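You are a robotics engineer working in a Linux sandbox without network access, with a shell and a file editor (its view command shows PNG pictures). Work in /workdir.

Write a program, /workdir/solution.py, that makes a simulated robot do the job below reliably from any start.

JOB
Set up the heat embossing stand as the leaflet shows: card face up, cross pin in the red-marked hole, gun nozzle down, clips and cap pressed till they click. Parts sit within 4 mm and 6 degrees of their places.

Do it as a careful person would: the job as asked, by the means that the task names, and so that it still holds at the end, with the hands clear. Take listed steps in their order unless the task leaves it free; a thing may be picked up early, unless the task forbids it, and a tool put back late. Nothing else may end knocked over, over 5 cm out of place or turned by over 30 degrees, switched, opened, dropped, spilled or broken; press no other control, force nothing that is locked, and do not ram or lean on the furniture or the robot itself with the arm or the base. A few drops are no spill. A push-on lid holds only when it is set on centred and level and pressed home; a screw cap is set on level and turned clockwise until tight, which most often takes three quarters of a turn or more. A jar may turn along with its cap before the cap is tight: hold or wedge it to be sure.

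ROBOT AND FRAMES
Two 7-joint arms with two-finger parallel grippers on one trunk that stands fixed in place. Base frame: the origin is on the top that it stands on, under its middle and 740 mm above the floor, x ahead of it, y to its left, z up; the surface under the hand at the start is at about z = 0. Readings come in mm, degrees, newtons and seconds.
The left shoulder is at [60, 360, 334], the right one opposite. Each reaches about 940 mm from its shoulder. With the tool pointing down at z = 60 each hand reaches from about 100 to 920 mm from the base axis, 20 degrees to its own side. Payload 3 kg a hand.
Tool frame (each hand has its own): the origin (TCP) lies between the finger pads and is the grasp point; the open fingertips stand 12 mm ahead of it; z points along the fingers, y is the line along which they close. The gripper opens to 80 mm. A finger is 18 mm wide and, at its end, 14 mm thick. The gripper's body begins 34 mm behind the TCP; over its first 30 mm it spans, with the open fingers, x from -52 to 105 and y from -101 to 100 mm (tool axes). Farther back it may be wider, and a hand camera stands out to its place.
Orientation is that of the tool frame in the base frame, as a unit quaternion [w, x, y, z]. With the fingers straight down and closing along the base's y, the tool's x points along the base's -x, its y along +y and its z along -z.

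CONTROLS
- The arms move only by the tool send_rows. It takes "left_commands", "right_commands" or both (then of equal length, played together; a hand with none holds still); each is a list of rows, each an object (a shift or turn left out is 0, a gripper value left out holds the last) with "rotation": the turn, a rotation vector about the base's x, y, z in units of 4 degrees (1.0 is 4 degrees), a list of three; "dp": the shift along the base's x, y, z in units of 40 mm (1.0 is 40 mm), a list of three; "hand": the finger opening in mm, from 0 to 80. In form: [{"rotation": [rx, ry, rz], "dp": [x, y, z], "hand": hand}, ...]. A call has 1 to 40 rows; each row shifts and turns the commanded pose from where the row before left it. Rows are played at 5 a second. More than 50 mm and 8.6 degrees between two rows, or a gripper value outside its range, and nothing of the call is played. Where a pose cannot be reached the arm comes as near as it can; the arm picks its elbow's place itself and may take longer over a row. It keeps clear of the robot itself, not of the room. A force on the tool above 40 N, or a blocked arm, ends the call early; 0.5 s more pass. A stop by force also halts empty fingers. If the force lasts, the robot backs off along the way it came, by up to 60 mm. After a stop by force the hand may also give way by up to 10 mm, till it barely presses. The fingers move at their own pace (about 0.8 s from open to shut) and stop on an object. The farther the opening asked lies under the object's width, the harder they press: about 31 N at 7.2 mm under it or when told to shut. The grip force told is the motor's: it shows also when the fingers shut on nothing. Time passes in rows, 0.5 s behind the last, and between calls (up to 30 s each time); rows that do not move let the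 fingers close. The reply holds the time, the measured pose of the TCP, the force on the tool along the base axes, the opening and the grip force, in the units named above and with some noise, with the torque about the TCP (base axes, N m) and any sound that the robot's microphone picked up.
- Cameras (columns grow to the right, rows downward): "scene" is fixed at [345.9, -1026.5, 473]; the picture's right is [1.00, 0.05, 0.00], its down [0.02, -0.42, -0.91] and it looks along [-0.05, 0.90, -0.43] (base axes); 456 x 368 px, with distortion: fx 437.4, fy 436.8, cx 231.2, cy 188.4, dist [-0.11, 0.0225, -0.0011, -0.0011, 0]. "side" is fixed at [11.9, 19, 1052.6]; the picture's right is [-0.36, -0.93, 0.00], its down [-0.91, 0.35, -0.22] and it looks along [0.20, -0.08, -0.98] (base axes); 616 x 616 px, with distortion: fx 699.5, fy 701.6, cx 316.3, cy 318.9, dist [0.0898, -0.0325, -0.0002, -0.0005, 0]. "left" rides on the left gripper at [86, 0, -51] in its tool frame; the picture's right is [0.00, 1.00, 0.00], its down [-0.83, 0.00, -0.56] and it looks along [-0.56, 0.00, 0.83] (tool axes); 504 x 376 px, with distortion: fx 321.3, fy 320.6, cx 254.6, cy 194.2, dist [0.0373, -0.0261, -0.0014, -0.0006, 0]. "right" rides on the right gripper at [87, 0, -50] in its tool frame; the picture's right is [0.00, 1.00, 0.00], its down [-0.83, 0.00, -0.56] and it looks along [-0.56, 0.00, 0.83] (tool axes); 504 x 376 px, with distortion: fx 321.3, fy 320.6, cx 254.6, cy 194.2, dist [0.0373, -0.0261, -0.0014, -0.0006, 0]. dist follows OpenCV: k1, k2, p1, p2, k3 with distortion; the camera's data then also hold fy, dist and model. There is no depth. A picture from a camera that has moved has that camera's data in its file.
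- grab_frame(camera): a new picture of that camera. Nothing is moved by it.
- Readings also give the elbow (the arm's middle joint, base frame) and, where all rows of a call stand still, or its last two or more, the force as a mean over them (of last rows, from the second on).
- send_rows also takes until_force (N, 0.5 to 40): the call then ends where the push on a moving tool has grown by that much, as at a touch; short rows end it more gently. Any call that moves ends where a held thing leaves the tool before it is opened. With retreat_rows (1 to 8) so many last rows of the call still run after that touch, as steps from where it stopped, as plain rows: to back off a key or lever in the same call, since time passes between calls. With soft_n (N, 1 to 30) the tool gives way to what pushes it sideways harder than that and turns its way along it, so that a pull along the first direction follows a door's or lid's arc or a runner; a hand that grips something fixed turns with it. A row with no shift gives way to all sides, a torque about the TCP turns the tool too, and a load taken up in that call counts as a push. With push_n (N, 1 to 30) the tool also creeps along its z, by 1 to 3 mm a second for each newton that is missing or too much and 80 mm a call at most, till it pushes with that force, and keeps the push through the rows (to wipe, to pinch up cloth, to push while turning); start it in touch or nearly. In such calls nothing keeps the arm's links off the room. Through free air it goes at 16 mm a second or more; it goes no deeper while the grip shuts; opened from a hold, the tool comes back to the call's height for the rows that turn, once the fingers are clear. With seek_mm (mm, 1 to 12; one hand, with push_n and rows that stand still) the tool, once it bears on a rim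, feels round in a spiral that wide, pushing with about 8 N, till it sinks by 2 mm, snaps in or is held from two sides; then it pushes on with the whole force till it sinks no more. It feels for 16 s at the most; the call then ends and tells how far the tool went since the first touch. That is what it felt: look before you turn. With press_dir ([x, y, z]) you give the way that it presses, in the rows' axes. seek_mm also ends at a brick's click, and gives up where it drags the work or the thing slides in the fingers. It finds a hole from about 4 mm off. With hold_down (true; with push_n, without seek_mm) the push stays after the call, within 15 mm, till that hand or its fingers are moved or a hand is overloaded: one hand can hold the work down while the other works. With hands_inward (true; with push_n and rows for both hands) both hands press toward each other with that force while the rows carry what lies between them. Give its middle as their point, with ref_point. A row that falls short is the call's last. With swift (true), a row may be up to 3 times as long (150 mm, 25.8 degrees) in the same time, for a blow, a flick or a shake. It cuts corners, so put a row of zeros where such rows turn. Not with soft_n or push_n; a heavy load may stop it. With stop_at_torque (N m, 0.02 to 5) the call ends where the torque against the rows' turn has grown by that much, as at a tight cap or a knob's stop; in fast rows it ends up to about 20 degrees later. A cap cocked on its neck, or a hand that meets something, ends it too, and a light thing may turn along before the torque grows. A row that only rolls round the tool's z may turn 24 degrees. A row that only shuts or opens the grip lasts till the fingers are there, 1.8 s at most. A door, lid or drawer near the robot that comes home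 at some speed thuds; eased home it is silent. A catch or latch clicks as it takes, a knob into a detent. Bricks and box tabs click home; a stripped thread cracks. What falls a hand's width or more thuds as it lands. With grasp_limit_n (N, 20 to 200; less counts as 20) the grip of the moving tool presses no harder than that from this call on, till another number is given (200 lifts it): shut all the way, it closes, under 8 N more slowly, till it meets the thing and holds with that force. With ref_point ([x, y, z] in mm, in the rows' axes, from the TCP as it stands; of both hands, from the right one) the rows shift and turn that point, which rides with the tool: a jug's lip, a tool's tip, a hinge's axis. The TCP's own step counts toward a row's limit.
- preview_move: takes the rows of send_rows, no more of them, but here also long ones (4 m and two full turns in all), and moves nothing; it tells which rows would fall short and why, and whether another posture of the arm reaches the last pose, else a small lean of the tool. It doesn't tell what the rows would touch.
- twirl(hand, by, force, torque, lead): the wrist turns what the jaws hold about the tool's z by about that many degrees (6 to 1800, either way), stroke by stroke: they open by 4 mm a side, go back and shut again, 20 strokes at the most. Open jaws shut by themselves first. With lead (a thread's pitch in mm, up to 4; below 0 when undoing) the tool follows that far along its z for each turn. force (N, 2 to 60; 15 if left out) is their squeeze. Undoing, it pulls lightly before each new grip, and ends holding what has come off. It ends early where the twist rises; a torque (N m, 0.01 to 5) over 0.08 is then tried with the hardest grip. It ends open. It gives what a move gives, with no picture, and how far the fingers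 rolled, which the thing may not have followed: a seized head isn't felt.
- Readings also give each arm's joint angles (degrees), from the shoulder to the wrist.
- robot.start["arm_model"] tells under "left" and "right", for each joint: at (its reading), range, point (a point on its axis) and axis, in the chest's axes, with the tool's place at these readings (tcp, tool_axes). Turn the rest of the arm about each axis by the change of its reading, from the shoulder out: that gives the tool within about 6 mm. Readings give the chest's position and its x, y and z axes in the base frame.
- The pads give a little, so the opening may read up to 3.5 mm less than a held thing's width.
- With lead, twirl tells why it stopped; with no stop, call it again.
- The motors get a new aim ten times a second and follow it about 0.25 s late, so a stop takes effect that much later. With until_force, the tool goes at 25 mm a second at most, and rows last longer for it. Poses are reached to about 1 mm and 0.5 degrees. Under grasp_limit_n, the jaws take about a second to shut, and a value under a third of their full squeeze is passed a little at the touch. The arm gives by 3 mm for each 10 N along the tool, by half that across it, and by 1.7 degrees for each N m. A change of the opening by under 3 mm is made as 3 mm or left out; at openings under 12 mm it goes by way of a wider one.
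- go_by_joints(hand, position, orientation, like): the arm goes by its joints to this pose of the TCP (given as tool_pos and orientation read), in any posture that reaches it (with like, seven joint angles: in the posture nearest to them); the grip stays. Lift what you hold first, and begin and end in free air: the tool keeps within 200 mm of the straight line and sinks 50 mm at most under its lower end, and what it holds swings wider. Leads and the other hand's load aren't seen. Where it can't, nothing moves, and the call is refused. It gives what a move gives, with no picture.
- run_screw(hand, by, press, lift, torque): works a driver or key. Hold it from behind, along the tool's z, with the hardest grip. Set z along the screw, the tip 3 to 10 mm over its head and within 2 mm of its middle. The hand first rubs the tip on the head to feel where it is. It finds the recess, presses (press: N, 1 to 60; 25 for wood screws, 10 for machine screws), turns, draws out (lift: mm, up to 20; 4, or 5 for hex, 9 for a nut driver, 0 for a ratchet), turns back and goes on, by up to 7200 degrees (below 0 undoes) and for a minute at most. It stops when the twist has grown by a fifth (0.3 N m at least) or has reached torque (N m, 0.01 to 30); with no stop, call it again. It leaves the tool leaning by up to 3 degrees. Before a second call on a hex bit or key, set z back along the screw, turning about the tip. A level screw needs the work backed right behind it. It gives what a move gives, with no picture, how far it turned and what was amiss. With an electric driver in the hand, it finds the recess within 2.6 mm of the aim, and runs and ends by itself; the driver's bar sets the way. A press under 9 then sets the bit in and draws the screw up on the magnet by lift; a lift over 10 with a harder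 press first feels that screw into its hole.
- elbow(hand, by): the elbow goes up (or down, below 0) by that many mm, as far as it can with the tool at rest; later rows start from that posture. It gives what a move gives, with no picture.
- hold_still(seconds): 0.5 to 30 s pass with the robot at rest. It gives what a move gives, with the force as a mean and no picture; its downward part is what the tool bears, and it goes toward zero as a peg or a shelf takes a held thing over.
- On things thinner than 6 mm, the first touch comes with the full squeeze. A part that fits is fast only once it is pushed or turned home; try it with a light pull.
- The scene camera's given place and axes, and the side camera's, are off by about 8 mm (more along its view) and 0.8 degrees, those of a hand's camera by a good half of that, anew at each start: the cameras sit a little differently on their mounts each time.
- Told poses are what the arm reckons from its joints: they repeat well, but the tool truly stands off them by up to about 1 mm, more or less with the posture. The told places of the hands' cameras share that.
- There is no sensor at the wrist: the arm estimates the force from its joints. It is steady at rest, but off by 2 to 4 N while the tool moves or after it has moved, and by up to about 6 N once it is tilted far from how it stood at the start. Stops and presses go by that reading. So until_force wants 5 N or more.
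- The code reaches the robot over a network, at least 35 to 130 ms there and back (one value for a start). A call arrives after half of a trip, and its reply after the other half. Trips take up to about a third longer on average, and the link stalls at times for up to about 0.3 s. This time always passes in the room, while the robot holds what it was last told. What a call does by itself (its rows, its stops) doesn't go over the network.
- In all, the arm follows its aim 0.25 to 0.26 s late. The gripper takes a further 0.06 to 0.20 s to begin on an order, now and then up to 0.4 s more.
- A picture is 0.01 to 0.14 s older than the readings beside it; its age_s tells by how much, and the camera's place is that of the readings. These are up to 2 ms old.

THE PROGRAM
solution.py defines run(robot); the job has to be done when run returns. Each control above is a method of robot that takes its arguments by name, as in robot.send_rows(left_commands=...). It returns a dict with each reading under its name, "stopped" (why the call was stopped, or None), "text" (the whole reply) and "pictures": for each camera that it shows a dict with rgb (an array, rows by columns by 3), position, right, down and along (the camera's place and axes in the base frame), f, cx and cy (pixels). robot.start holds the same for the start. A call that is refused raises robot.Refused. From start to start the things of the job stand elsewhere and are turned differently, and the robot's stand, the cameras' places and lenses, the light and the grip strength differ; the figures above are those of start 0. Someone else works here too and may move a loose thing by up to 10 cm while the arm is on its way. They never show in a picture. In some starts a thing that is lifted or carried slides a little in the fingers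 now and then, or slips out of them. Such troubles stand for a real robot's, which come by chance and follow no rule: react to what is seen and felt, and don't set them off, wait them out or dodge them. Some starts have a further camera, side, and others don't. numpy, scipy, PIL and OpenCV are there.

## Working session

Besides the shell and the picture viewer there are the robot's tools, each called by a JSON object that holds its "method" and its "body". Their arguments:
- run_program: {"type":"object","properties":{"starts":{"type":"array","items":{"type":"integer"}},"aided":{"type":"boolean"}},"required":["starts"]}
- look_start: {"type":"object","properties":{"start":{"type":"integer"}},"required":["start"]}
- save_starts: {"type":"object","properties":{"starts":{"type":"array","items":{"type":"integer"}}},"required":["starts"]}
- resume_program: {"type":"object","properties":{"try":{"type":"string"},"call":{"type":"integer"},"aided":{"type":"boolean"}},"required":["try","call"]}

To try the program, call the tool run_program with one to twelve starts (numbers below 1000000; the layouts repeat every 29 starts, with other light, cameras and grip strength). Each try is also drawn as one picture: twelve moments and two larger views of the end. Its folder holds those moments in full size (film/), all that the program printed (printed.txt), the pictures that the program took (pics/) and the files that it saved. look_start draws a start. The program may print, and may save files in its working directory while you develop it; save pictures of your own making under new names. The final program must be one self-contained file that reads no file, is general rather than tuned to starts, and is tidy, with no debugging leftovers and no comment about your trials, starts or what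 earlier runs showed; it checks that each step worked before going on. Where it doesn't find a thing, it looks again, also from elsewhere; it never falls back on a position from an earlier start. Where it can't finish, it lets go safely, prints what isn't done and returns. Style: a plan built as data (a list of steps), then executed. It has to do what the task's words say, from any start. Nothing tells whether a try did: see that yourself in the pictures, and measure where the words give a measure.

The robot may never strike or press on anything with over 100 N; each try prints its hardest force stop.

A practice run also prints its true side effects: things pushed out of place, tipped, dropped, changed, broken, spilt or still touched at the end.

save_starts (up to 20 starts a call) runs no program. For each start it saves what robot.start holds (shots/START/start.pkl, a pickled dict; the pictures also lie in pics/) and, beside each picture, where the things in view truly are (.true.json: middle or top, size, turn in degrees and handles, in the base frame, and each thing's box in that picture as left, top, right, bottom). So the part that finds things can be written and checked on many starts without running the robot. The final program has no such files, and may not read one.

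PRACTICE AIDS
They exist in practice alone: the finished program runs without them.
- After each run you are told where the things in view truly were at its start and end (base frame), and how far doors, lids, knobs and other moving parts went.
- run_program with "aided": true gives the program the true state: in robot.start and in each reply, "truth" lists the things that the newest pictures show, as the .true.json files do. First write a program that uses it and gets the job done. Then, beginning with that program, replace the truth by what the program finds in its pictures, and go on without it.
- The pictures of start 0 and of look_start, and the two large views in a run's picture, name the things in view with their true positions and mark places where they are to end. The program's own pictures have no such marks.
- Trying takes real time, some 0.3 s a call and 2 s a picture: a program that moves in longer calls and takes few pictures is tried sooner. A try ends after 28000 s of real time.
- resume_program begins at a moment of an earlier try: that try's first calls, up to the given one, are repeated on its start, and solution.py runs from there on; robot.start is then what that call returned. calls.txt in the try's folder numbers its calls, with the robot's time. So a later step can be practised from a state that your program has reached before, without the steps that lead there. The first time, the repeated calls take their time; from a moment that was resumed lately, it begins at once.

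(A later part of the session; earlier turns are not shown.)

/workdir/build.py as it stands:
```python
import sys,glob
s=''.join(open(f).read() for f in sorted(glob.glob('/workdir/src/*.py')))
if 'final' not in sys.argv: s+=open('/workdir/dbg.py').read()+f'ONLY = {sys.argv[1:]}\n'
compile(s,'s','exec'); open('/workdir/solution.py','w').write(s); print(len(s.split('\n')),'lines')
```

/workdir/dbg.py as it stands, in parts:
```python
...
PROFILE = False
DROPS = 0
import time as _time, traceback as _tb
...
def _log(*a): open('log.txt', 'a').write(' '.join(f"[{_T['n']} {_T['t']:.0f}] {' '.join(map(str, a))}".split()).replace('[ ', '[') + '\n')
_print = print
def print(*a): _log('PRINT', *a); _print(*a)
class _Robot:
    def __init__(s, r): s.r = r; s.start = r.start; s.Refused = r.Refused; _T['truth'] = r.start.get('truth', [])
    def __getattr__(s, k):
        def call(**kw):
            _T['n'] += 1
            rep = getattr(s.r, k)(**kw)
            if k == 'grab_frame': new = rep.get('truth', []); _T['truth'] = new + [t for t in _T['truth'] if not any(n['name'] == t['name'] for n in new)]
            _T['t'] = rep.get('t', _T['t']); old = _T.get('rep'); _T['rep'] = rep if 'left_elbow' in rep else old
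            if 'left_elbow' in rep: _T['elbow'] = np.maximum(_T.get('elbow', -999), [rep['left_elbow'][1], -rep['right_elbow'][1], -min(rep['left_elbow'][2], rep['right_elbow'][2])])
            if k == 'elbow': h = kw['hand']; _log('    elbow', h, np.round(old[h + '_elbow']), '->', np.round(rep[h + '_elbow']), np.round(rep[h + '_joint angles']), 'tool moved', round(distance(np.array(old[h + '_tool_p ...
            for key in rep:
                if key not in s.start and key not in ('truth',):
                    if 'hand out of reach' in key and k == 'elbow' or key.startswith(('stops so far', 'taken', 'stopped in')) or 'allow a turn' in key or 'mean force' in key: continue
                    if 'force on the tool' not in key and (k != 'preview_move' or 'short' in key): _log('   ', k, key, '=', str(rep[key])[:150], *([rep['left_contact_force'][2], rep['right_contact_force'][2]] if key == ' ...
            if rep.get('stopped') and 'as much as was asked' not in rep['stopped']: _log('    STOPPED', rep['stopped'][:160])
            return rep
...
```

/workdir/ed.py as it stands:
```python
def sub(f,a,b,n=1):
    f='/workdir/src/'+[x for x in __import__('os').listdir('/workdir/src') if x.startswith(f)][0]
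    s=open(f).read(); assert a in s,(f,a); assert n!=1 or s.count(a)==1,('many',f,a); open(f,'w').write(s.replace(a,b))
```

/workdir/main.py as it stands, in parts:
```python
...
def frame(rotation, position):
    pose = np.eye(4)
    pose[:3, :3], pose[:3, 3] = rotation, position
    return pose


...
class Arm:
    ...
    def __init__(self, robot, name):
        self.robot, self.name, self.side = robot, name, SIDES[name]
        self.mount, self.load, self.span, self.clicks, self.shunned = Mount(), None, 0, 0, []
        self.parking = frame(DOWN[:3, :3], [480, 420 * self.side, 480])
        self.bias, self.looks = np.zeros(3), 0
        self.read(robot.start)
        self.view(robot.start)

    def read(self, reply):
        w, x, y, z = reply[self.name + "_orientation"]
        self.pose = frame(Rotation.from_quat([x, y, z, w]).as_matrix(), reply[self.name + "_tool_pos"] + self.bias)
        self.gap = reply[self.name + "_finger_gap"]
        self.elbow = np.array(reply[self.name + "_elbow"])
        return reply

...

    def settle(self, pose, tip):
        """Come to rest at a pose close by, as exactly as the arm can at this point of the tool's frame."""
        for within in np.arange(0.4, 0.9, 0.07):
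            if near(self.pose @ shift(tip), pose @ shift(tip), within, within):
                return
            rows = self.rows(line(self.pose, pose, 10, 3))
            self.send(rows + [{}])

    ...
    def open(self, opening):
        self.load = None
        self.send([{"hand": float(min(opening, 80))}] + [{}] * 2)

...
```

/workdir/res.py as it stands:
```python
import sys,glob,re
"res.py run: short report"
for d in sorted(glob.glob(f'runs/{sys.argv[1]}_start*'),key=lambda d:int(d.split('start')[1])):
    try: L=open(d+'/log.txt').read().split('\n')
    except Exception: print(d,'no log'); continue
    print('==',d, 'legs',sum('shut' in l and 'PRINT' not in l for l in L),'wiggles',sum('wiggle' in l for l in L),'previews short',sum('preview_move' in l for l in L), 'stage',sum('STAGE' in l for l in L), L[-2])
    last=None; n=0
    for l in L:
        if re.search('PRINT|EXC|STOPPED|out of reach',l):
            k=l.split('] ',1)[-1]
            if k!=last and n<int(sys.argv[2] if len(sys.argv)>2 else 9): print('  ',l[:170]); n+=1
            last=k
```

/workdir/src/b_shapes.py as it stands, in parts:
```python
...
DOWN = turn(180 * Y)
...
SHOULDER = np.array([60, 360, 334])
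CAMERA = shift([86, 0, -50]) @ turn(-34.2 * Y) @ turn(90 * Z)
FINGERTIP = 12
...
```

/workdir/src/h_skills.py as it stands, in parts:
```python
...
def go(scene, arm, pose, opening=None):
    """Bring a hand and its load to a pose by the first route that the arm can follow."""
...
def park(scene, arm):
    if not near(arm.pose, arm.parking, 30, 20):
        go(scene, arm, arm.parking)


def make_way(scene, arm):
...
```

```bash
cd /workdir && python3 res.py 039; grep -v preview_move runs/039_start12/log.txt | grep -B7 -A3 STOPPED | cut -c1-230 | head -60
```

```text
== runs/039_start12 legs 14 wiggles 3 previews short 0 stage 7 [521 699] cpu 97 MB 237 elbow [484. 428. -387.]
   [279 377] STOPPED stopped in row 16 (left hand): the arm was blocked (forearm on something outside); the commanded pose is now the measured one
   [279 377] PRINT Trying again, as the left arm was stopped on its way.
   [285 385] STOPPED stopped in row 11 (left hand): the arm was blocked (forearm on something outside); the commanded pose is now the measured one
   [291 392] STOPPED stopped in row 12 (left hand): the arm was blocked; the commanded pose is now the measured one
   [291 392] PRINT Trying again, as the left arm was stopped on its way.
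   [297 401] STOPPED stopped in row 11 (left hand): the arm was blocked (forearm on something outside); the commanded pose is now the measured one
   [303 409] STOPPED stopped in row 13 (left hand): the arm was blocked (forearm on something outside); the commanded pose is now the measured one
   [303 409] PRINT Trying again, as the left arm was stopped on its way.
   [519 694] PRINT The stand is set up.
== runs/039_start18 legs 13 wiggles 4 previews short 0 stage 2 [448 587] cpu 85 MB 240 elbow [402. 404. -419.]
   [446 579] PRINT The stand is set up.
== runs/039_start19 legs 17 wiggles 4 previews short 0 stage 8 [561 754] cpu 102 MB 243 elbow [464. 379. -386.]
   [68 104] STOPPED stopped in row 4 (left hand): the held thing left the tool; the commanded pose is now the measured one
   [70 107] PRINT Trying again, as the tile has left the fingers.
   [559 742] PRINT The stand is set up.
== runs/039_start22 legs 14 wiggles 4 previews short 0 stage 6 [449 613] cpu 96 MB 234 elbow [388. 436. -459.]
   [446 601] PRINT The stand is set up.
== runs/039_start24 legs 14 wiggles 2 previews short 0 stage 6 [437 616] cpu 136 MB 237 elbow [419. 432. -441.]
   [435 606] PRINT The stand is set up.
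[272 366] settle [0.1 0.2 -0.3] [75. 55. -21. 84. 21. 27. 9.] [629. 7. 26. 22.]
[273 368] short 0.0
[277 372] track base e[1.1 0.7 -0.6] lean 0.0/0 yaw 0.2/-90 0.81 |
[277 372] confirm ok silver pot e[1.6 -0.2 0.3] lean 0.8/0 0.79
[277 372] leg column right [491. -15. 145.] tilt 0 cam -90 -> [479. -164. 159.] tilt 0 cam -90 0.1s
[279 377] send_rows the left forearm leant on something, up to 73 N =
[279 377] send_rows hardest press of base, trunk or arm so far = 70 N
[279 377] STOPPED stopped in row 16 (left hand): the arm was blocked (forearm on something outside); the commanded pose is now the measured one
[279 377] PRINT Trying again, as the left arm was stopped on its way.
[281 381] send_rows hardest press of base, trunk or arm so far = 70 N
[282 382] send_rows hardest press of base, trunk or arm so far = 70 N
[285 385] send_rows the left forearm leant on something, up to 40 N =
[285 385] send_rows hardest press of base, trunk or arm so far = 70 N
[285 385] STOPPED stopped in row 11 (left hand): the arm was blocked (forearm on something outside); the commanded pose is now the measured one
[287 388] send_rows hardest press of base, trunk or arm so far = 70 N
[288 389] send_rows hardest press of base, trunk or arm so far = 70 N
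[289 389] track base e[1.5 0.2 -0.9] lean 0.0/0 yaw 0.1/-90 0.68 |
[289 389] confirm ok column e[1.6 0.6 -1. ] lean 0.0/0 yaw -0.2/-90 0.78
[289 389] leg column right [492. -14. 144.] tilt 0 cam -90 -> [479. -165. 159.] tilt 0 cam -90 0.1s
[291 392] send_rows the left forearm leant on something, up to 29 N =
[291 392] send_rows hardest press of base, trunk or arm so far = 70 N
[291 392] STOPPED stopped in row 12 (left hand): the arm was blocked; the commanded pose is now the measured one
[291 392] PRINT Trying again, as the left arm was stopped on its way.
[293 396] send_rows the left forearm leant on something, up to 14 N =
[293 396] send_rows hardest press of base, trunk or arm so far = 70 N
[294 397] send_rows hardest press of base, trunk or arm so far = 70 N
[297 401] send_rows the left forearm leant on something, up to 29 N =
[297 401] send_rows hardest press of base, trunk or arm so far = 70 N
[297 401] STOPPED stopped in row 11 (left hand): the arm was blocked (forearm on something outside); the commanded pose is now the measured one
[299 404] send_rows hardest press of base, trunk or arm so far = 70 N
[300 404] send_rows hardest press of base, trunk or arm so far = 70 N
[301 404] track base e[1.2 0.3 -0.9] lean 0.0/0 yaw 0.2/-90 0.69 |
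[301 404] confirm ok column e[1.9 0.7 -1.2] lean 0.2/0 yaw 0.2/-90 0.79
[301 404] leg column right [492. -14. 144.] tilt 0 cam -90 -> [479. -165. 159.] tilt 0 cam -90 0.1s
[303 409] send_rows the left forearm leant on something, up to 35 N =
[303 409] send_rows hardest press of base, trunk or arm so far = 70 N
[303 409] STOPPED stopped in row 13 (left hand): the arm was blocked (forearm on something outside); the commanded pose is now the measured one
[303 409] PRINT Trying again, as the left arm was stopped on its way.
[305 413] send_rows hardest press of base, trunk or arm so far = 70 N
[306 414] send_rows hardest press of base, trunk or arm so far = 70 N
```

```bash
cd /workdir && grep -v -E "preview_move|hardest" runs/039_start12/log.txt | grep -E "elbow|leg|shut|settle" | awk -F'[][ ]' '$2>190 && $2<330' | cut -c1-200; ls runs/039_start12/film; sed -n '277,284p' runs/039_start12/calls.txt
```

```text
[192 253] leg copper pot left [191. -307. 22.] tilt 26 cam 4 -> [488. 105. 31.] tilt 26 cam 180 STAGE 2.0s
[192 253] leg copper pot left [191. -307. 22.] tilt 26 cam 4 -> [488. 105. 31.] tilt 26 cam 180 STAGE 2.4s
[198 261] leg copper pot left [191. -307. 22.] tilt 26 cam 4 -> [488. 105. 31.] tilt 26 cam 180 STAGE 2.1s
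[198 261] leg copper pot left [191. -307. 22.] tilt 26 cam 4 -> [488. 105. 31.] tilt 26 cam 180 STAGE 2.5s
[204 270] shut 30.8 [65. 52. 11. 88. 22. 48. -120.] [618. 28. 51. -117.]
[207 278] elbow left [171. 145. 553.] -> [172. 150. 557.] [75. 35. -42. 146. -21. -14. 64.] tool moved 0.2
[211 281] settle [-0.2 0. 0.3] [72. 34. -40. 146. -23. -13. 64.] [365. 28. -7. 55.]
[216 288] leg copper pot right [508. 106. 26.] tilt 28 cam 0 -> [432. -285. 54.] tilt 60 cam 140 0.4s
[219 294] elbow left [34. 247. 639.] -> [26. 265. 645.] [134. 29. -150. 122. 14. 84. -21.] tool moved 0.4
[225 301] leg copper pot right [509. 106. 26.] tilt 28 cam -0 -> [432. -285. 54.] tilt 60 cam 140 0.4s
[231 308] shut 33.2 [40. 54. 2. 80. 18. 69. -149.] [645. 18. 69. -147.]
[234 318] elbow right [297. -291. 548.] -> [296. -311. 554.] [19. 34. -23. 124. 41. 87. 6.] tool moved 0.7
[240 323] settle [-0.2 -0.1 -0.4] [20. 34. -23. 124. 40. 87. 7.] [474. 30. 80. 17.]
[247 335] leg silver pot left [249. -224. 40.] tilt 18 cam 50 -> [481. -286. 53.] tilt 18 cam 140 0.5s
[254 346] elbow left [-13. 95. 510.] -> [130. 140. 565.] [73. 30. -3. 118. 39. 28. -94.] tool moved 1.1
[256 347] leg silver pot left [249. -224. 40.] tilt 18 cam 50 -> [481. -286. 53.] tilt 18 cam 140 0.5s
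[262 355] shut 33.8 [72. 37. -0. 115. 41. 24. -95.] [506. 21. 21. -74.]
[265 360] elbow left [139. 60. 436.] -> [168. 75. 450.] [75. 55. -21. 83. 21. 28. 8.] tool moved 0.5
[272 366] settle [0.1 0.2 -0.3] [75. 55. -21. 84. 21. 27. 9.] [629. 7. 26. 22.]
[277 372] leg column right [491. -15. 145.] tilt 0 cam -90 -> [479. -164. 159.] tilt 0 cam -90 0.1s
[289 389] leg column right [492. -14. 144.] tilt 0 cam -90 -> [479. -165. 159.] tilt 0 cam -90 0.1s
[301 404] leg column right [492. -14. 144.] tilt 0 cam -90 -> [479. -165. 159.] tilt 0 cam -90 0.1s
[310 418] elbow left [4. 468. 637.] -> [-0. 412. 651.] [19. -27. -21. 122. -10. 83. 1.] tool moved 1.0
[314 424] leg column right [491. -15. 144.] tilt 0 cam -92 -> [479. -165. 159.] tilt 0 cam -90 0.1s
[320 427] leg column right [491. -15. 145.] tilt 0 cam -94 -> [479. -165. 159.] tilt 0 cam -90 0.1s
[326 434] shut 20.1 [48. 17. -9. 127. 5. 36. -51.] [464. 0. 37. -47.]
00_0s.png
01_22s.png
02_48s.png
03_112s.png
04_142s.png
05_178s.png
06_220s.png
07_277s.png
08_344s.png
09_479s.png
10_594s.png
11_699s.png
277 372.0 s grab_frame
278 372.3 s preview_move
279 376.9 s send_rows
280 377.0 s preview_move
281 380.6 s send_rows
282 381.5 s send_rows
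283 381.6 s grab_frame
284 381.7 s preview_move
```

View /workdir/runs/039_start12/film.png

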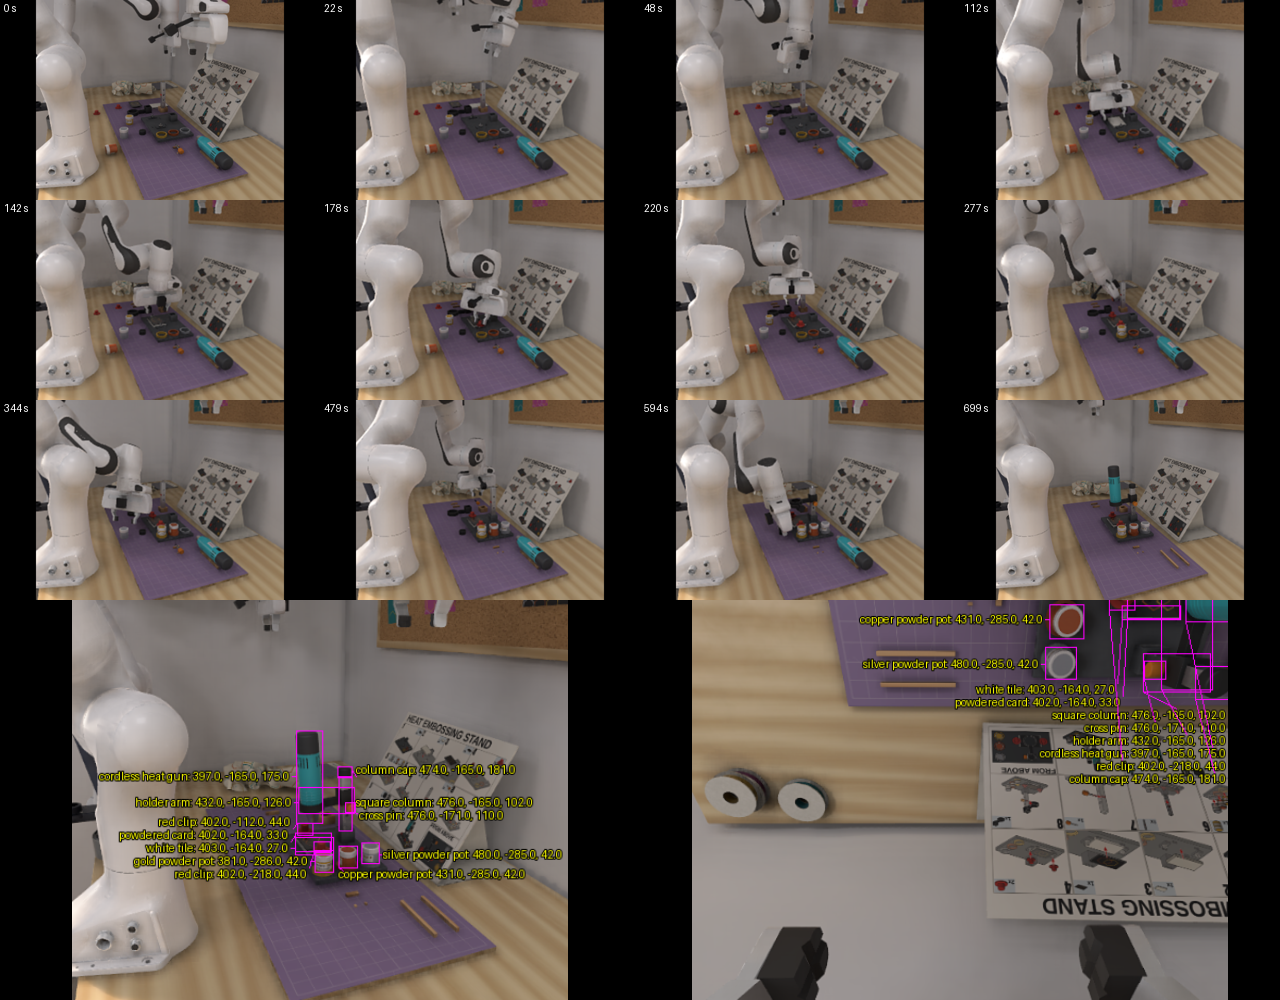

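```bash
cd /workdir && grep -l -E "leant|blocked" runs/*/log.txt; for f in runs/037_start*/log.txt runs/030_start*/log.txt; do tail -1 $f | sed 's/.*elbow//' | tr '\n' ' '; done; echo; cat runs/03[079]_start*/log.txt | grep " elbow [lr]" | awk '{print}' | sed -E 's/^\[[0-9 ]+\] elbow //' | awk 'NR%4==0' | cut -c1-100 | head -40
```

```text
runs/016_start1/log.txt
runs/022_start10/log.txt
runs/022_start9/log.txt
runs/039_start12/log.txt
 [420. 378. -501.]  [419. 377. -461.]  [465. 426. -384.]  [459. 397. -420.]  [369. 412. -441.]  [393. 426. -401.]  [405. 360. -452.]  [380. 394. -408.]  [430. 387. -476.]  [465. 393. -447.]  [420. 462. -440.]  [416. 360. -588.]  [397. 449. -372.]  [426. 423. -361.]  [403. 509. -396.]  [428. 391. -412.]  [384. 428. -458.] 
right hand out of reach, approached as far as the arm can = row 1
right hand out of reach, approached as far as the arm can = row 1
left hand out of reach, approached as far as the arm can = row 1
right hand out of reach, approached as far as the arm can = row 1
right hand out of reach, approached as far as the arm can = row 1
right hand out of reach, approached as far as the arm can = row 1
right hand out of reach, approached as far as the arm can = row 1
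right hand out of reach, approached as far as the arm can = row 1
left hand out of reach, approached as far as the arm can = row 1
right hand out of reach, approached as far as the arm can = row 1
right hand out of reach, approached as far as the arm can = row 1
right hand out of reach, approached as far as the arm can = row 1
right hand out of reach, approached as far as the arm can = row 1
right [166. -203. 600.] -> [134. -195. 606.] [58. 19. 17. 137. -39. 40. -32.] tool moved 0.5
right [3. -426. 649.] -> [3. -396. 654.] [12. -25. -16. 121. -7. 84. -2.] tool moved 0.6
right [-85. -326. 625.] -> [34. -369. 659.] [61. -18. 13. 149. 11. 50. 66.] tool moved 0.2
right [-13. -364. 652.] -> [25. -375. 658.] [59. -19. 16. 146. -10. 67. -41.] tool moved 0.0
right [227. -127. 491.] -> [211. -121. 498.] [51. 46. 22. 95. -8. 40. -35.] tool moved 1.7
right [201. -166. 556.] -> [141. -149. 570.] [62. 30. 19. 127. 29. 21. -99.] tool moved 0.8
left [271. 179. 505.] -> [258. 169. 511.] [38. 44. 22. 98. -30. 46. -54.] tool moved 0.6
left [310. 257. 518.] -> [275. 218. 535.] [27. 38. 22. 112. 41. 36. -120.] tool moved 0.9
right [205. -151. 540.] -> [185. -145. 545.] [52. 36. 24. 117. 13. 23. -81.] tool moved 0.3
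right [248. -182. 532.] -> [182. -156. 558.] [50. 33. 26. 123. 15. 20. -81.] tool moved 0.3
right [182. -196. 589.] -> [113. -182. 603.] [69. 20. 10. 138. -45. 34. -41.] tool moved 1.0
left [-13. 95. 510.] -> [130. 140. 565.] [73. 30. -3. 118. 39. 28. -94.] tool moved 1.1
right [234. -167. 532.] -> [185. -149. 549.] [51. 35. 25. 121. 14. 20. -82.] tool moved 1.4
left [318. 200. 456.] -> [260. 149. 482.] [43. 49. 12. 90. 40. 56. -126.] tool moved 0.5
right [237. -120. 468.] -> [191. -101. 485.] [58. 48. 17. 90. 25. 46. -109.] tool moved 1.2
right [224. -195. 563.] -> [205. -185. 569.] [43. 30. 21. 123. -60. 33. -66.] tool moved 0.9
right [233. -170. 536.] -> [212. -159. 542.] [47. 36. 18. 109. -17. 37. -15.] tool moved 0.7
```

```bash
cd /workdir && python3 - <<'E'
from ed import sub
sub('e',"self.parking = frame(DOWN[:3, :3], [480, 420 * self.side, 480])","self.parking = frame(DOWN[:3, :3], [560, 360 * self.side, 470])")
sub('e','''        self.elbow = np.array(reply[self.name + "_elbow"])
''','''        self.elbow, self.joints = np.array(reply[self.name + "_elbow"]), np.array(reply[self.name + "_joint angles"])
''')
sub('e','''    def settle(self''','''    def untwist(self):
        """At the parking pose, undo the twist that the joints have gathered."""
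        if np.abs(self.joints - PARKED_JOINTS).max() > 25:
            with suppress(self.robot.Refused):
                self.read(self.robot.go_by_joints(hand=self.name, position=self.parking[:3, 3].tolist(),
                                                  orientation=[0, 0, 1, 0], like=PARKED_JOINTS))

    def settle(self''')
sub('b','''CAMERA = ''','''PARKED_JOINTS = [0, 0, 0, 100, 0, 80, 0]
CAMERA = ''')
sub('h','''        go(scene, arm, arm.parking)
''','''        go(scene, arm, arm.parking)
        arm.untwist()
''')
s=open('dbg.py').read()
s=s.replace("            if k == 'elbow': h","            if k == 'go_by_joints': h = kw['hand']; _log('    joints', h, np.round(old[h + '_joint angles']), '->', np.round(rep[h + '_joint angles']), round(rep['t'] - old['t'], 1), 's', np.round(rep[h + '_tool_pos']))\n            if k == 'elbow': h").replace("'stops so far',","'stops so far', 'hardest press',").replace("DROPS = 0","DROPS = 3")
open('dbg.py','w').write(s)
s=open('res.py').read().replace("out of reach'","leant|out of reach'").replace("if k!=last and","if k!=last and 'held thing' not in k and 'elbow' not in k and")
open('res.py','w').write(s)
E
python3 build.py
```

```text
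1993 lines
```

{"method": "run_program", "body": {"starts": [12,0,1,2,3,4], "aided": true}}

```text
start 12: the program ran to its end; ended at 1097 s after 784 calls; force stops 0; side effects: none; picture: runs/040_start12/film.png
truly, at the start (base frame, mm): gold powder pot middle [298.0, -107.0, 28.0], turned -70.0 degrees; copper powder pot middle [182.0, -308.0, 17.0], turned -87.0 degrees; silver powder pot middle [248.0, -224.0, 28.0], turned 170.0 degrees; white tile middle [495.0, 57.0, 13.0], turned 179.0 degrees; powdered card middle [380.0, 105.0, 20.0], turned -90.0 degrees; square column middle [490.0, -15.0, 88.0], turned -90.0 degrees; cross pin middle [406.0, -388.0, 18.0], turned 152.0 degrees; holder arm middle [372.0, -5.0, 25.0], turned -90.0 degrees; cordless heat gun middle [496.0, -460.0, 32.0], turned -180.0 degrees; red clip middle [177.0, 85.0, 9.0], turned -76.0 degrees; red clip middle [291.0, 106.0, 18.0], turned -73.0 degrees; column cap middle [324.0, -218.0, 17.0], turned 0.0 degrees; heat stand leaflet middle [679.0, -175.0, 133.0], turned -92.0 degrees; stand base middle [430.0, -200.0, 31.0], turned -90.0 degrees; napkin middle [431.0, 361.0, 27.0], its own corners [[329.0, 467.0, 45.0], [367.0, 330.0, 0.0], [522.0, 266.0, 8.0], [581.0, 347.0, 15.0]], 23% lying open; purple project board middle [385.0, -200.0, 16.0], turned -90.0 degrees
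truly, at the end (base frame, mm): gold powder pot middle [380.0, -286.0, 42.0], turned -10.0 degrees; copper powder pot middle [431.0, -286.0, 42.0], turned -157.0 degrees; silver powder pot middle [480.0, -286.0, 42.0], turned -100.0 degrees; white tile middle [402.0, -165.0, 27.0], turned -90.0 degrees; powdered card middle [400.0, -165.0, 33.0], turned -90.0 degrees; square column middle [476.0, -165.0, 102.0], turned -90.0 degrees; cross pin middle [476.0, -172.0, 110.0], turned 1.0 degrees; holder arm middle [432.0, -165.0, 126.0], turned -90.0 degrees; cordless heat gun middle [397.0, -164.0, 175.0], turned -91.0 degrees; red clip middle [402.0, -218.0, 44.0], turned 68.0 degrees; red clip middle [402.0, -112.0, 44.0], turned -114.0 degrees; column cap middle [474.0, -165.0, 181.0], turned 40.0 degrees; heat stand leaflet middle [679.0, -175.0, 133.0], turned -92.0 degrees
Trying again, as the card has left the fingers.
Trying again, as the first clip has left the fingers.
Trying again, as the first clip is held up 7 mm short of its place.
Trying again, as the column has left the fingers.
The stand is set up.

start 0: the program ran to its end; ended at 545 s after 382 calls; force stops 0; side effects: none; picture: runs/040_start0/film.png
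truly, at the start (base frame, mm): gold powder pot middle [228.0, -95.0, 28.0], turned -109.0 degrees; copper powder pot middle [193.0, -287.0, 28.0], turned -112.0 degrees; silver powder pot middle [134.0, -129.0, 17.0], turned -92.0 degrees; white tile middle [473.0, 73.0, 13.0], turned 103.0 degrees; powdered card middle [330.0, 105.0, 20.0], turned -90.0 degrees; square column middle [440.0, -15.0, 88.0], turned -90.0 degrees; cross pin middle [356.0, -388.0, 18.0], turned 152.0 degrees; holder arm middle [322.0, -5.0, 25.0], turned -90.0 degrees; cordless heat gun middle [446.0, -460.0, 32.0], turned -180.0 degrees; red clip middle [203.0, 128.0, 18.0], turned 111.0 degrees; red clip middle [183.0, 196.0, 16.0], turned 162.0 degrees; column cap middle [203.0, -10.0, 17.0], turned 178.0 degrees; heat stand leaflet middle [623.0, -226.0, 133.0], turned -89.0 degrees; stand base middle [380.0, -200.0, 31.0], turned -90.0 degrees; purple project board middle [335.0, -200.0, 16.0], turned -90.0 degrees
truly, at the end (base frame, mm): gold powder pot middle [331.0, -286.0, 42.0], turned -109.0 degrees; copper powder pot middle [380.0, -286.0, 42.0], turned -110.0 degrees; silver powder pot middle [429.0, -286.0, 42.0], turned -131.0 degrees; white tile middle [352.0, -165.0, 27.0], turned 90.0 degrees; powdered card middle [352.0, -164.0, 33.0], turned -90.0 degrees; square column middle [428.0, -165.0, 102.0], turned -90.0 degrees; cross pin middle [458.0, -57.0, 18.0], turned -68.0 degrees; holder arm middle [321.0, -5.0, 25.0], turned -90.0 degrees; cordless heat gun middle [446.0, -460.0, 32.0], turned -180.0 degrees; red clip middle [352.0, -218.0, 44.0], turned -39.0 degrees; red clip middle [352.0, -112.0, 44.0], turned -143.0 degrees; column cap middle [203.0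, -10.0, 17.0], turned 178.0 degrees; heat stand leaflet middle [623.0, -226.0, 133.0], turned -89.0 degrees
Trying again, as the copper pot has left the fingers.
Trying again, as the pin has left the fingers.
Trying again, as no grip on the pin leaves the hand enough room.
Trying again, as no grip on the pin leaves the hand enough room.
Trying again, as no grip on the pin leaves the hand enough room.
Trying again, as no grip on the pin leaves the hand enough room.
Trying again, as no grip on the pin leaves the hand enough room.
Trying again, as no grip on the pin leaves the hand enough room.
Trying again, as no grip on the pin leaves the hand enough room.
Stopping, as the pin could not be brought to its place.
Not done: push the pin through the red-marked hole; lower the holder down the column onto the pin; press the cap on the column; hang the gun nozzle down in the holder's ring

start 1: the program ran to its end; ended at 701 s after 555 calls; force stops 0; side effects: none; picture: runs/040_start1/film.png
truly, at the start (base frame, mm): gold powder pot middle [225.0, -139.0, 28.0], turned -62.0 degrees; copper powder pot middle [235.0, -192.0, 28.0], turned -88.0 degrees; silver powder pot middle [164.0, -110.0, 19.0], turned 80.0 degrees; white tile middle [549.0, 155.0, 13.0], turned 175.0 degrees; powdered card middle [380.0, 205.0, 20.0], turned -90.0 degrees; square column middle [490.0, 85.0, 88.0], turned -90.0 degrees; cross pin middle [406.0, -288.0, 18.0], turned 152.0 degrees; holder arm middle [372.0, 95.0, 25.0], turned -90.0 degrees; cordless heat gun middle [496.0, -360.0, 32.0], turned -180.0 degrees; red clip middle [184.0, 184.0, 9.0], turned 178.0 degrees; red clip middle [306.0, 264.0, 18.0], turned 46.0 degrees; column cap middle [251.0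, 53.0, 17.0], turned 21.0 degrees; heat stand leaflet middle [676.0, -145.0, 133.0], turned -89.0 degrees; napkin middle [431.0, 461.0, 27.0], its own corners [[329.0, 567.0, 45.0], [367.0, 430.0, 0.0], [522.0, 366.0, 8.0], [581.0, 447.0, 15.0]], 23% lying open; stand base middle [430.0, -100.0, 31.0], turned -90.0 degrees; purple project board middle [385.0, -100.0, 16.0], turned -90.0 degrees
truly, at the end (base frame, mm): gold powder pot middle [381.0, -185.0, 42.0], turned -41.0 degrees; copper powder pot middle [310.0, -186.0, 28.0], turned -92.0 degrees; silver powder pot middle [164.0, -110.0, 19.0], turned 80.0 degrees; white tile middle [403.0, -65.0, 27.0], turned 90.0 degrees; powdered card middle [402.0, -64.0, 33.0], turned -90.0 degrees; square column middle [490.0, 85.0, 88.0], turned -90.0 degrees; cross pin middle [406.0, -288.0, 18.0], turned 158.0 degrees; holder arm middle [372.0, 95.0, 25.0], turned -90.0 degrees; cordless heat gun middle [496.0, -360.0, 32.0], turned -180.0 degrees; red clip middle [402.0, -12.0, 44.0], turned 149.0 degrees; red clip middle [402.0, -118.0, 44.0], turned 17.0 degrees; column cap middle [251.0, 53.0, 17.0], turned 21.0 degrees
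Trying again, as the copper pot has left the fingers.
Trying again, as the copper pot was not found.
Trying again, as the copper pot was not found.
Trying again, as the copper pot was not found.
Trying again, as the copper pot was not found.
Trying again, as the copper pot was not found.
Trying again, as the copper pot was not found.
Trying again, as the copper pot was not found.
Stopping, as the copper pot could not be brought to its place.
Not done: stand the copper pot in its ring; stand the silver pot in its ring; stand the column in its socket; push the pin through the red-marked hole; lower the holder down the column onto the pin; press the cap on the column; hang the gun nozzle down in the holder's ring

start 2: the program ran to its end; ended at 665 s after 519 calls; force stops 0; side effects: none; picture: runs/040_start2/film.png
truly, at the start (base frame, mm): gold powder pot middle [302.0, -46.0, 28.0], turned -70.0 degrees; copper powder pot middle [181.0, -44.0, 19.0], turned -38.0 degrees; silver powder pot middle [235.0, -126.0, 28.0], turned 143.0 degrees; white tile middle [513.0, 240.0, 13.0], turned 54.0 degrees; powdered card middle [380.0, 205.0, 20.0], turned -90.0 degrees; square column middle [490.0, 85.0, 88.0], turned -90.0 degrees; cross pin middle [405.0, -288.0, 18.0], turned 152.0 degrees; holder arm middle [372.0, 95.0, 25.0], turned -90.0 degrees; cordless heat gun middle [496.0, -360.0, 32.0], turned -180.0 degrees; red clip middle [208.0, 236.0, 14.0], turned 13.0 degrees; red clip middle [293.0, 189.0, 18.0], turned -14.0 degrees; column cap middle [211.0, 15.0, 13.0], turned 1.0 degrees; heat stand leaflet middle [685.0, -142.0, 133.0], turned -90.0 degrees; stand base middle [430.0, -100.0, 31.0], turned -90.0 degrees; purple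 project board middle [385.0, -100.0, 16.0], turned -90.0 degrees; napkin middle [431.0, 461.0, 27.0], its own corners [[329.0, 567.0, 45.0], [367.0, 430.0, 0.0], [522.0, 365.0, 8.0], [581.0, 446.0, 15.0]], 23% lying open
truly, at the end (base frame, mm): gold powder pot middle [380.0, -187.0, 42.0], turned -71.0 degrees; copper powder pot middle [431.0, -186.0, 42.0], turned -88.0 degrees; silver powder pot middle [480.0, -187.0, 42.0], turned 163.0 degrees; white tile middle [402.0, -65.0, 27.0], turned 90.0 degrees; powdered card middle [402.0, -66.0, 33.0], turned -89.0 degrees; square column middle [476.0, -65.0, 102.0], turned -90.0 degrees; cross pin middle [476.0, -71.0, 110.0], turned -180.0 degrees; holder arm middle [432.0, -66.0, 126.0], turned -90.0 degrees; cordless heat gun middle [397.0, -66.0, 175.0], turned -71.0 degrees; red clip middle [402.0, -12.0, 44.0], turned -19.0 degrees; red clip middle [402.0, -118.0, 44.0], turned -153.0 degrees; column cap middle [474.0, -66.0, 181.0], turned -130.0 degrees
Trying again, as the tile has left the fingers.
Trying again, as the first clip has left the fingers.
Trying again, as the silver pot has left the fingers.
The stand is set up.

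start 3: the program ran to its end; ended at 1157 s after 823 calls; force stops 0; side effects: none; picture: runs/040_start3/film.png
truly, at the start (base frame, mm): gold powder pot middle [234.0, -180.0, 28.0], turned 124.0 degrees; copper powder pot middle [305.0, -176.0, 28.0], turned 116.0 degrees; silver powder pot middle [242.0, -76.0, 28.0], turned 89.0 degrees; white tile middle [453.0, 302.0, 11.0], turned -90.0 degrees; powdered card middle [380.0, 205.0, 20.0], turned -90.0 degrees; square column middle [490.0, 85.0, 88.0], turned -90.0 degrees; cross pin middle [405.0, -288.0, 18.0], turned 152.0 degrees; holder arm middle [372.0, 95.0, 25.0], turned -90.0 degrees; cordless heat gun middle [496.0, -360.0, 32.0], turned -180.0 degrees; red clip middle [244.0, 237.0, 18.0], turned 16.0 degrees; red clip middle [178.0, 119.0, 9.0], turned 7.0 degrees; column cap middle [221.0, 12.0, 17.0], turned -70.0 degrees; napkin middle [431.0, 461.0, 27.0], its own corners [[329.0, 567.0, 45.0], [367.0, 430.0, 0.0], [522.0, 365.0, 8.0], [581.0, 446.0, 15.0]], 23% lying open; heat stand leaflet middle [682.0, -119.0, 133.0], turned -91.0 degrees; patterned paper pad middle [665.0, 540.0, 5.0], turned -83.0 degrees; stand base middle [430.0, -100.0, 31.0], turned -90.0 degrees
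truly, at the end (base frame, mm): gold powder pot middle [381.0, -186.0, 42.0], turned 119.0 degrees; copper powder pot middle [430.0, -187.0, 42.0], turned 147.0 degrees; silver powder pot middle [481.0, -187.0, 42.0], turned 129.0 degrees; white tile middle [403.0, -65.0, 27.0], turned -90.0 degrees; powdered card middle [402.0, -66.0, 33.0], turned -90.0 degrees; square column middle [476.0, -65.0, 102.0], turned -90.0 degrees; cross pin middle [476.0, -78.0, 110.0], turned 179.0 degrees; holder arm middle [432.0, -66.0, 126.0], turned -90.0 degrees; cordless heat gun middle [397.0, -65.0, 175.0], turned -73.0 degrees; red clip middle [402.0, -119.0, 44.0], turned -25.0 degrees; red clip middle [402.0, -13.0, 44.0], turned -24.0 degrees; column cap middle [474.0, -65.0, 181.0], turned -70.0 degrees
Trying again, as the tile has left the fingers.
Trying again, as the gold pot has slid too far in the fingers.
Trying again, as the pin has left the fingers.
Trying again, as the holder has left the fingers.
Trying again, as the holder is held up 40 mm short of its place.
The stand is set up.

start 4: the program ran to its end; ended at 812 s after 613 calls; force stops 0; side effects: none; picture: runs/040_start4/film.png
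truly, at the start (base frame, mm): gold powder pot middle [175.0, -68.0, 17.0], turned -108.0 degrees; copper powder pot middle [202.0, 36.0, 19.0], turned -154.0 degrees; silver powder pot middle [272.0, -97.0, 28.0], turned 105.0 degrees; white tile middle [472.0, 333.0, 13.0], turned -97.0 degrees; powdered card middle [380.0, 255.0, 20.0], turned -90.0 degrees; square column middle [490.0, 135.0, 88.0], turned -90.0 degrees; cross pin middle [405.0, -238.0, 18.0], turned 152.0 degrees; holder arm middle [372.0, 145.0, 25.0], turned -90.0 degrees; cordless heat gun middle [496.0, -310.0, 32.0], turned -180.0 degrees; red clip middle [239.0, 286.0, 18.0], turned 10.0 degrees; red clip middle [292.0, 385.0, 9.0], turned -134.0 degrees; column cap middle [238.0, 153.0, 17.0], turned -109.0 degrees; heat stand leaflet middle [674.0, -55.0, 133.0], turned -90.0 degrees; stand base middle [430.0, -50.0, 31.0], turned -90.0 degrees; purple project board middle [385.0, -50.0, 16.0], turned -90.0 degrees; napkin middle [431.0, 511.0, 27.0], its own corners [[329.0, 617.0, 45.0], [367.0, 480.0, 0.0], [522.0, 415.0, 8.0], [581.0, 496.0, 15.0]], 23% lying open
truly, at the end (base frame, mm): gold powder pot middle [380.0, -136.0, 42.0], turned -150.0 degrees; copper powder pot middle [430.0, -136.0, 42.0], turned 144.0 degrees; silver powder pot middle [480.0, -136.0, 42.0], turned 69.0 degrees; white tile middle [402.0, -15.0, 27.0], turned -90.0 degrees; powdered card middle [403.0, -14.0, 33.0], turned -90.0 degrees; square column middle [476.0, -15.0, 102.0], turned -90.0 degrees; cross pin middle [476.0, -20.0, 110.0], turned -179.0 degrees; holder arm middle [432.0, -15.0, 126.0], turned -90.0 degrees; cordless heat gun middle [397.0, -14.0, 175.0], turned -51.0 degrees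; red clip middle [402.0, 38.0, 44.0], turned -22.0 degrees; red clip middle [402.0, -68.0, 44.0], turned -105.0 degrees; column cap middle [474.0, -15.0, 181.0], turned -148.0 degrees
Trying again, as the gold pot is not where it was.
Trying again, as the copper pot has left the fingers.
Trying again, as the silver pot has left the fingers.
Trying again, as the pin has left the fingers.
The stand is set up.
```

```bash
cd /workdir; python3 res.py 040 14 | cut -c1-130; grep -h " joints " runs/040_start12/log.txt | head -5
```

```text
== runs/040_start0 legs 10 wiggles 1 previews short 0 stage 6 [382 545] cpu 104 MB 252 elbow [410. 391. -372.]
   [1 0] PRINT drops copper pot cap pin
   [202 274] PRINT forced drop copper pot [381. -287. 89.]
   [206 281] PRINT Trying again, as the copper pot has left the fingers.
   [309 428] PRINT forced drop pin [417. 2. 195.]
   [313 434] PRINT Trying again, as the pin has left the fingers.
   [330 458] PRINT Trying again, as no grip on the pin leaves the hand enough room.
   [380 538] PRINT Stopping, as the pin could not be brought to its place.
   [380 538] PRINT Not done: push the pin through the red-marked hole; lower the holder down the column onto the pin; press the ca
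== runs/040_start1 legs 6 wiggles 2 previews short 0 stage 0 [555 700] cpu 110 MB 257 elbow [461. 415. -485.]
   [1 0] PRINT drops copper pot holder column
   [210 285] PRINT forced drop copper pot [352. -188. 90.]
   [214 292] PRINT Trying again, as the copper pot has left the fingers.
   [261 344] PRINT Trying again, as the copper pot was not found.
   [553 694] PRINT Stopping, as the copper pot could not be brought to its place.
   [553 694] PRINT Not done: stand the copper pot in its ring; stand the silver pot in its ring; stand the column in its socket; p
== runs/040_start2 legs 15 wiggles 4 previews short 0 stage 2 [519 665] cpu 96 MB 247 elbow [387. 380. -421.]
   [1 0] PRINT drops clip tile silver pot
   [68 102] PRINT forced drop tile [401. -65. 150.]
   [72 109] PRINT Trying again, as the tile has left the fingers.
   [127 174] PRINT forced drop clip [292. 188. 39.]
   [131 180] PRINT Trying again, as the first clip has left the fingers.
   [272 340] PRINT forced drop silver pot [316. -145. 89.]
   [276 346] PRINT Trying again, as the silver pot has left the fingers.
   [517 657] PRINT The stand is set up.
== runs/040_start3 legs 19 wiggles 32 previews short 0 stage 4 [823 1157] cpu 114 MB 240 elbow [423. 400. -414.]
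   [1 0] PRINT drops pin gold pot tile
   [68 96] PRINT forced drop tile [454. 301. 46.]
   [72 103] PRINT Trying again, as the tile has left the fingers.
   [215 277] PRINT forced drop gold pot [381. -186. 37.]
   [337 432] PRINT Trying again, as the gold pot has slid too far in the fingers.
   [462 576] PRINT forced drop pin [425. -234. 218.]
   [466 582] PRINT Trying again, as the pin has left the fingers.
   [551 701] PRINT Trying again, as the holder has left the fingers.
   [701 990] PRINT Trying again, as the holder is held up 40 mm short of its place.
   [821 1151] PRINT The stand is set up.
== runs/040_start4 legs 18 wiggles 1 previews short 12 stage 11 [613 812] cpu 114 MB 243 elbow [395. 427. -411.]
   [1 0] PRINT drops copper pot pin silver pot
   [181 237] PRINT Trying again, as the gold pot is not where it was.
   [277 358] PRINT forced drop copper pot [201. 34. 40.]
   [281 364] PRINT Trying again, as the copper pot has left the fingers.
   [337 436] PRINT forced drop silver pot [438. -128. 88.]
   [341 443] PRINT Trying again, as the silver pot has left the fingers.
   [446 581] PRINT forced drop pin [326. -236. 58.]
   [450 588] PRINT Trying again, as the pin has left the fingers.
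   [611 803] PRINT The stand is set up.
== runs/040_start12 legs 16 wiggles 31 previews short 0 stage 7 [784 1097] cpu 112 MB 255 elbow [414. 424. -413.]
   [1 0] PRINT drops column card clip
   [129 193] PRINT forced drop card [402. -165. 119.]
   [133 200] PRINT Trying again, as the card has left the fingers.
   [163 245] PRINT forced drop clip [405. -218. 80.]
   [167 251] PRINT Trying again, as the first clip has left the fingers.
   [412 602] PRINT Trying again, as the first clip is held up 7 mm short of its place.
   [613 862] PRINT forced drop column [478. -164. 57.]
   [617 868] PRINT Trying again, as the column has left the fingers.
   [782 1085] PRINT The stand is set up.
[148 225] joints left [33. -13. -30. 111. -7. 81. 6.] -> [0. -11. -0. 111. -0. 80. -0.] 1.7 s [560. 360. 470.]
[545 775] joints left [130. 17. -137. 111. 12. 81. -9.] -> [0. -11. -0. 111. 0. 81. -0.] 4.7 s [560. 360. 470.]
[599 848] joints left [45. -16. -39. 111. -10. 81. 8.] -> [0. -11. -0. 111. 0. 80. 0.] 2.1 s [560. 360. 469.]
```

```bash
cd /workdir && grep -v preview_move runs/040_start1/log.txt | grep -A8 "forced drop" | cut -c1-150 | head -12; echo; grep -v preview_move runs/040_start0/log.txt | grep -A14 "forced drop pin" | cut -c1-150; echo;  grep -v preview_move runs/040_start3/log.txt | grep -A200 "forced drop holder" | grep -v -E "settle|wiggle|feel|joints|elbow" | cut -c1-190 | awk 'NR<22 || NR>48' | head -60
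```

```text
[210 285] PRINT forced drop copper pot [352. -188. 90.]
[214 292] PRINT Trying again, as the copper pot has left the fingers.
[226 307] track base e[-0.6 0.5 0.2] lean 0.0/0 yaw 0.2/-90 0.63 |
[226 307] find copper pot lost
[245 330] joints left [27. -12. -24. 111. -5. 80. 4.] -> [-0. -11. 0. 111. 0. 80. 0.] 1.7 s [560. 360. 470.]
[261 344] find copper pot lost
[261 344] PRINT Trying again, as the copper pot was not found.
[275 367] track base e[0.2 0.6 0.1] lean 0.0/0 yaw 0.2/-90 0.60 |
[275 367] find copper pot lost

[309 428] PRINT forced drop pin [417. 2. 195.]
[313 434] PRINT Trying again, as the pin has left the fingers.
[320 443] joints left [30. -13. -27. 111. -6. 81. 4.] -> [1. -11. -1. 111. 0. 80. 0.] 1.8 s [560. 360. 470.]
[330 458] track base e[2. -1.6 -0.4] lean 0.0/0 yaw 0.1/-90 0.64 | column e[1.9 -1.3 -0.1] lean 0.0/0 yaw 0.6/-90 0.54 |
[330 458] find pin e[1.7 -1.4 1.5] lean 93.5/91
[330 458] PRINT Trying again, as no grip on the pin leaves the hand enough room.
[340 477] track base e[1.3 -1.6 -1.1] lean 0.0/0 yaw -0.0/-90 0.58 | column e[1.2 -1.2 -0.7] lean 0.0/0 yaw 0.4/-90 0.61 |
[340 477] confirm ok pin e[1.1 -1.3 0.8] lean 93.0/91 0.87
[340 477] PRINT Trying again, as no grip on the pin leaves the hand enough room.
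[348 487] track base e[0.7 -0.6 -1.6] lean 0.0/0 yaw -0.0/-90 0.56 | column e[0.6 -1.1 -1.3] lean 0.0/0 yaw 0.5/-90 0.66 |
[348 487] confirm ok pin e[0.6 -0.7 -0.5] lean 93.1/91 0.83
[348 487] PRINT Trying again, as no grip on the pin leaves the hand enough room.
[356 500] track base e[0.7 -0.4 -1.6] lean 0.0/0 yaw -0.1/-90 0.55 | column e[0.7 -0.9 -1.3] lean 0.0/0 yaw 0.5/-90 0.57 |
[356 500] confirm ok pin e[0.7 -0.7 -0.7] lean 92.9/91 0.85
[356 500] PRINT Trying again, as no grip on the pin leaves the hand enough room.
```

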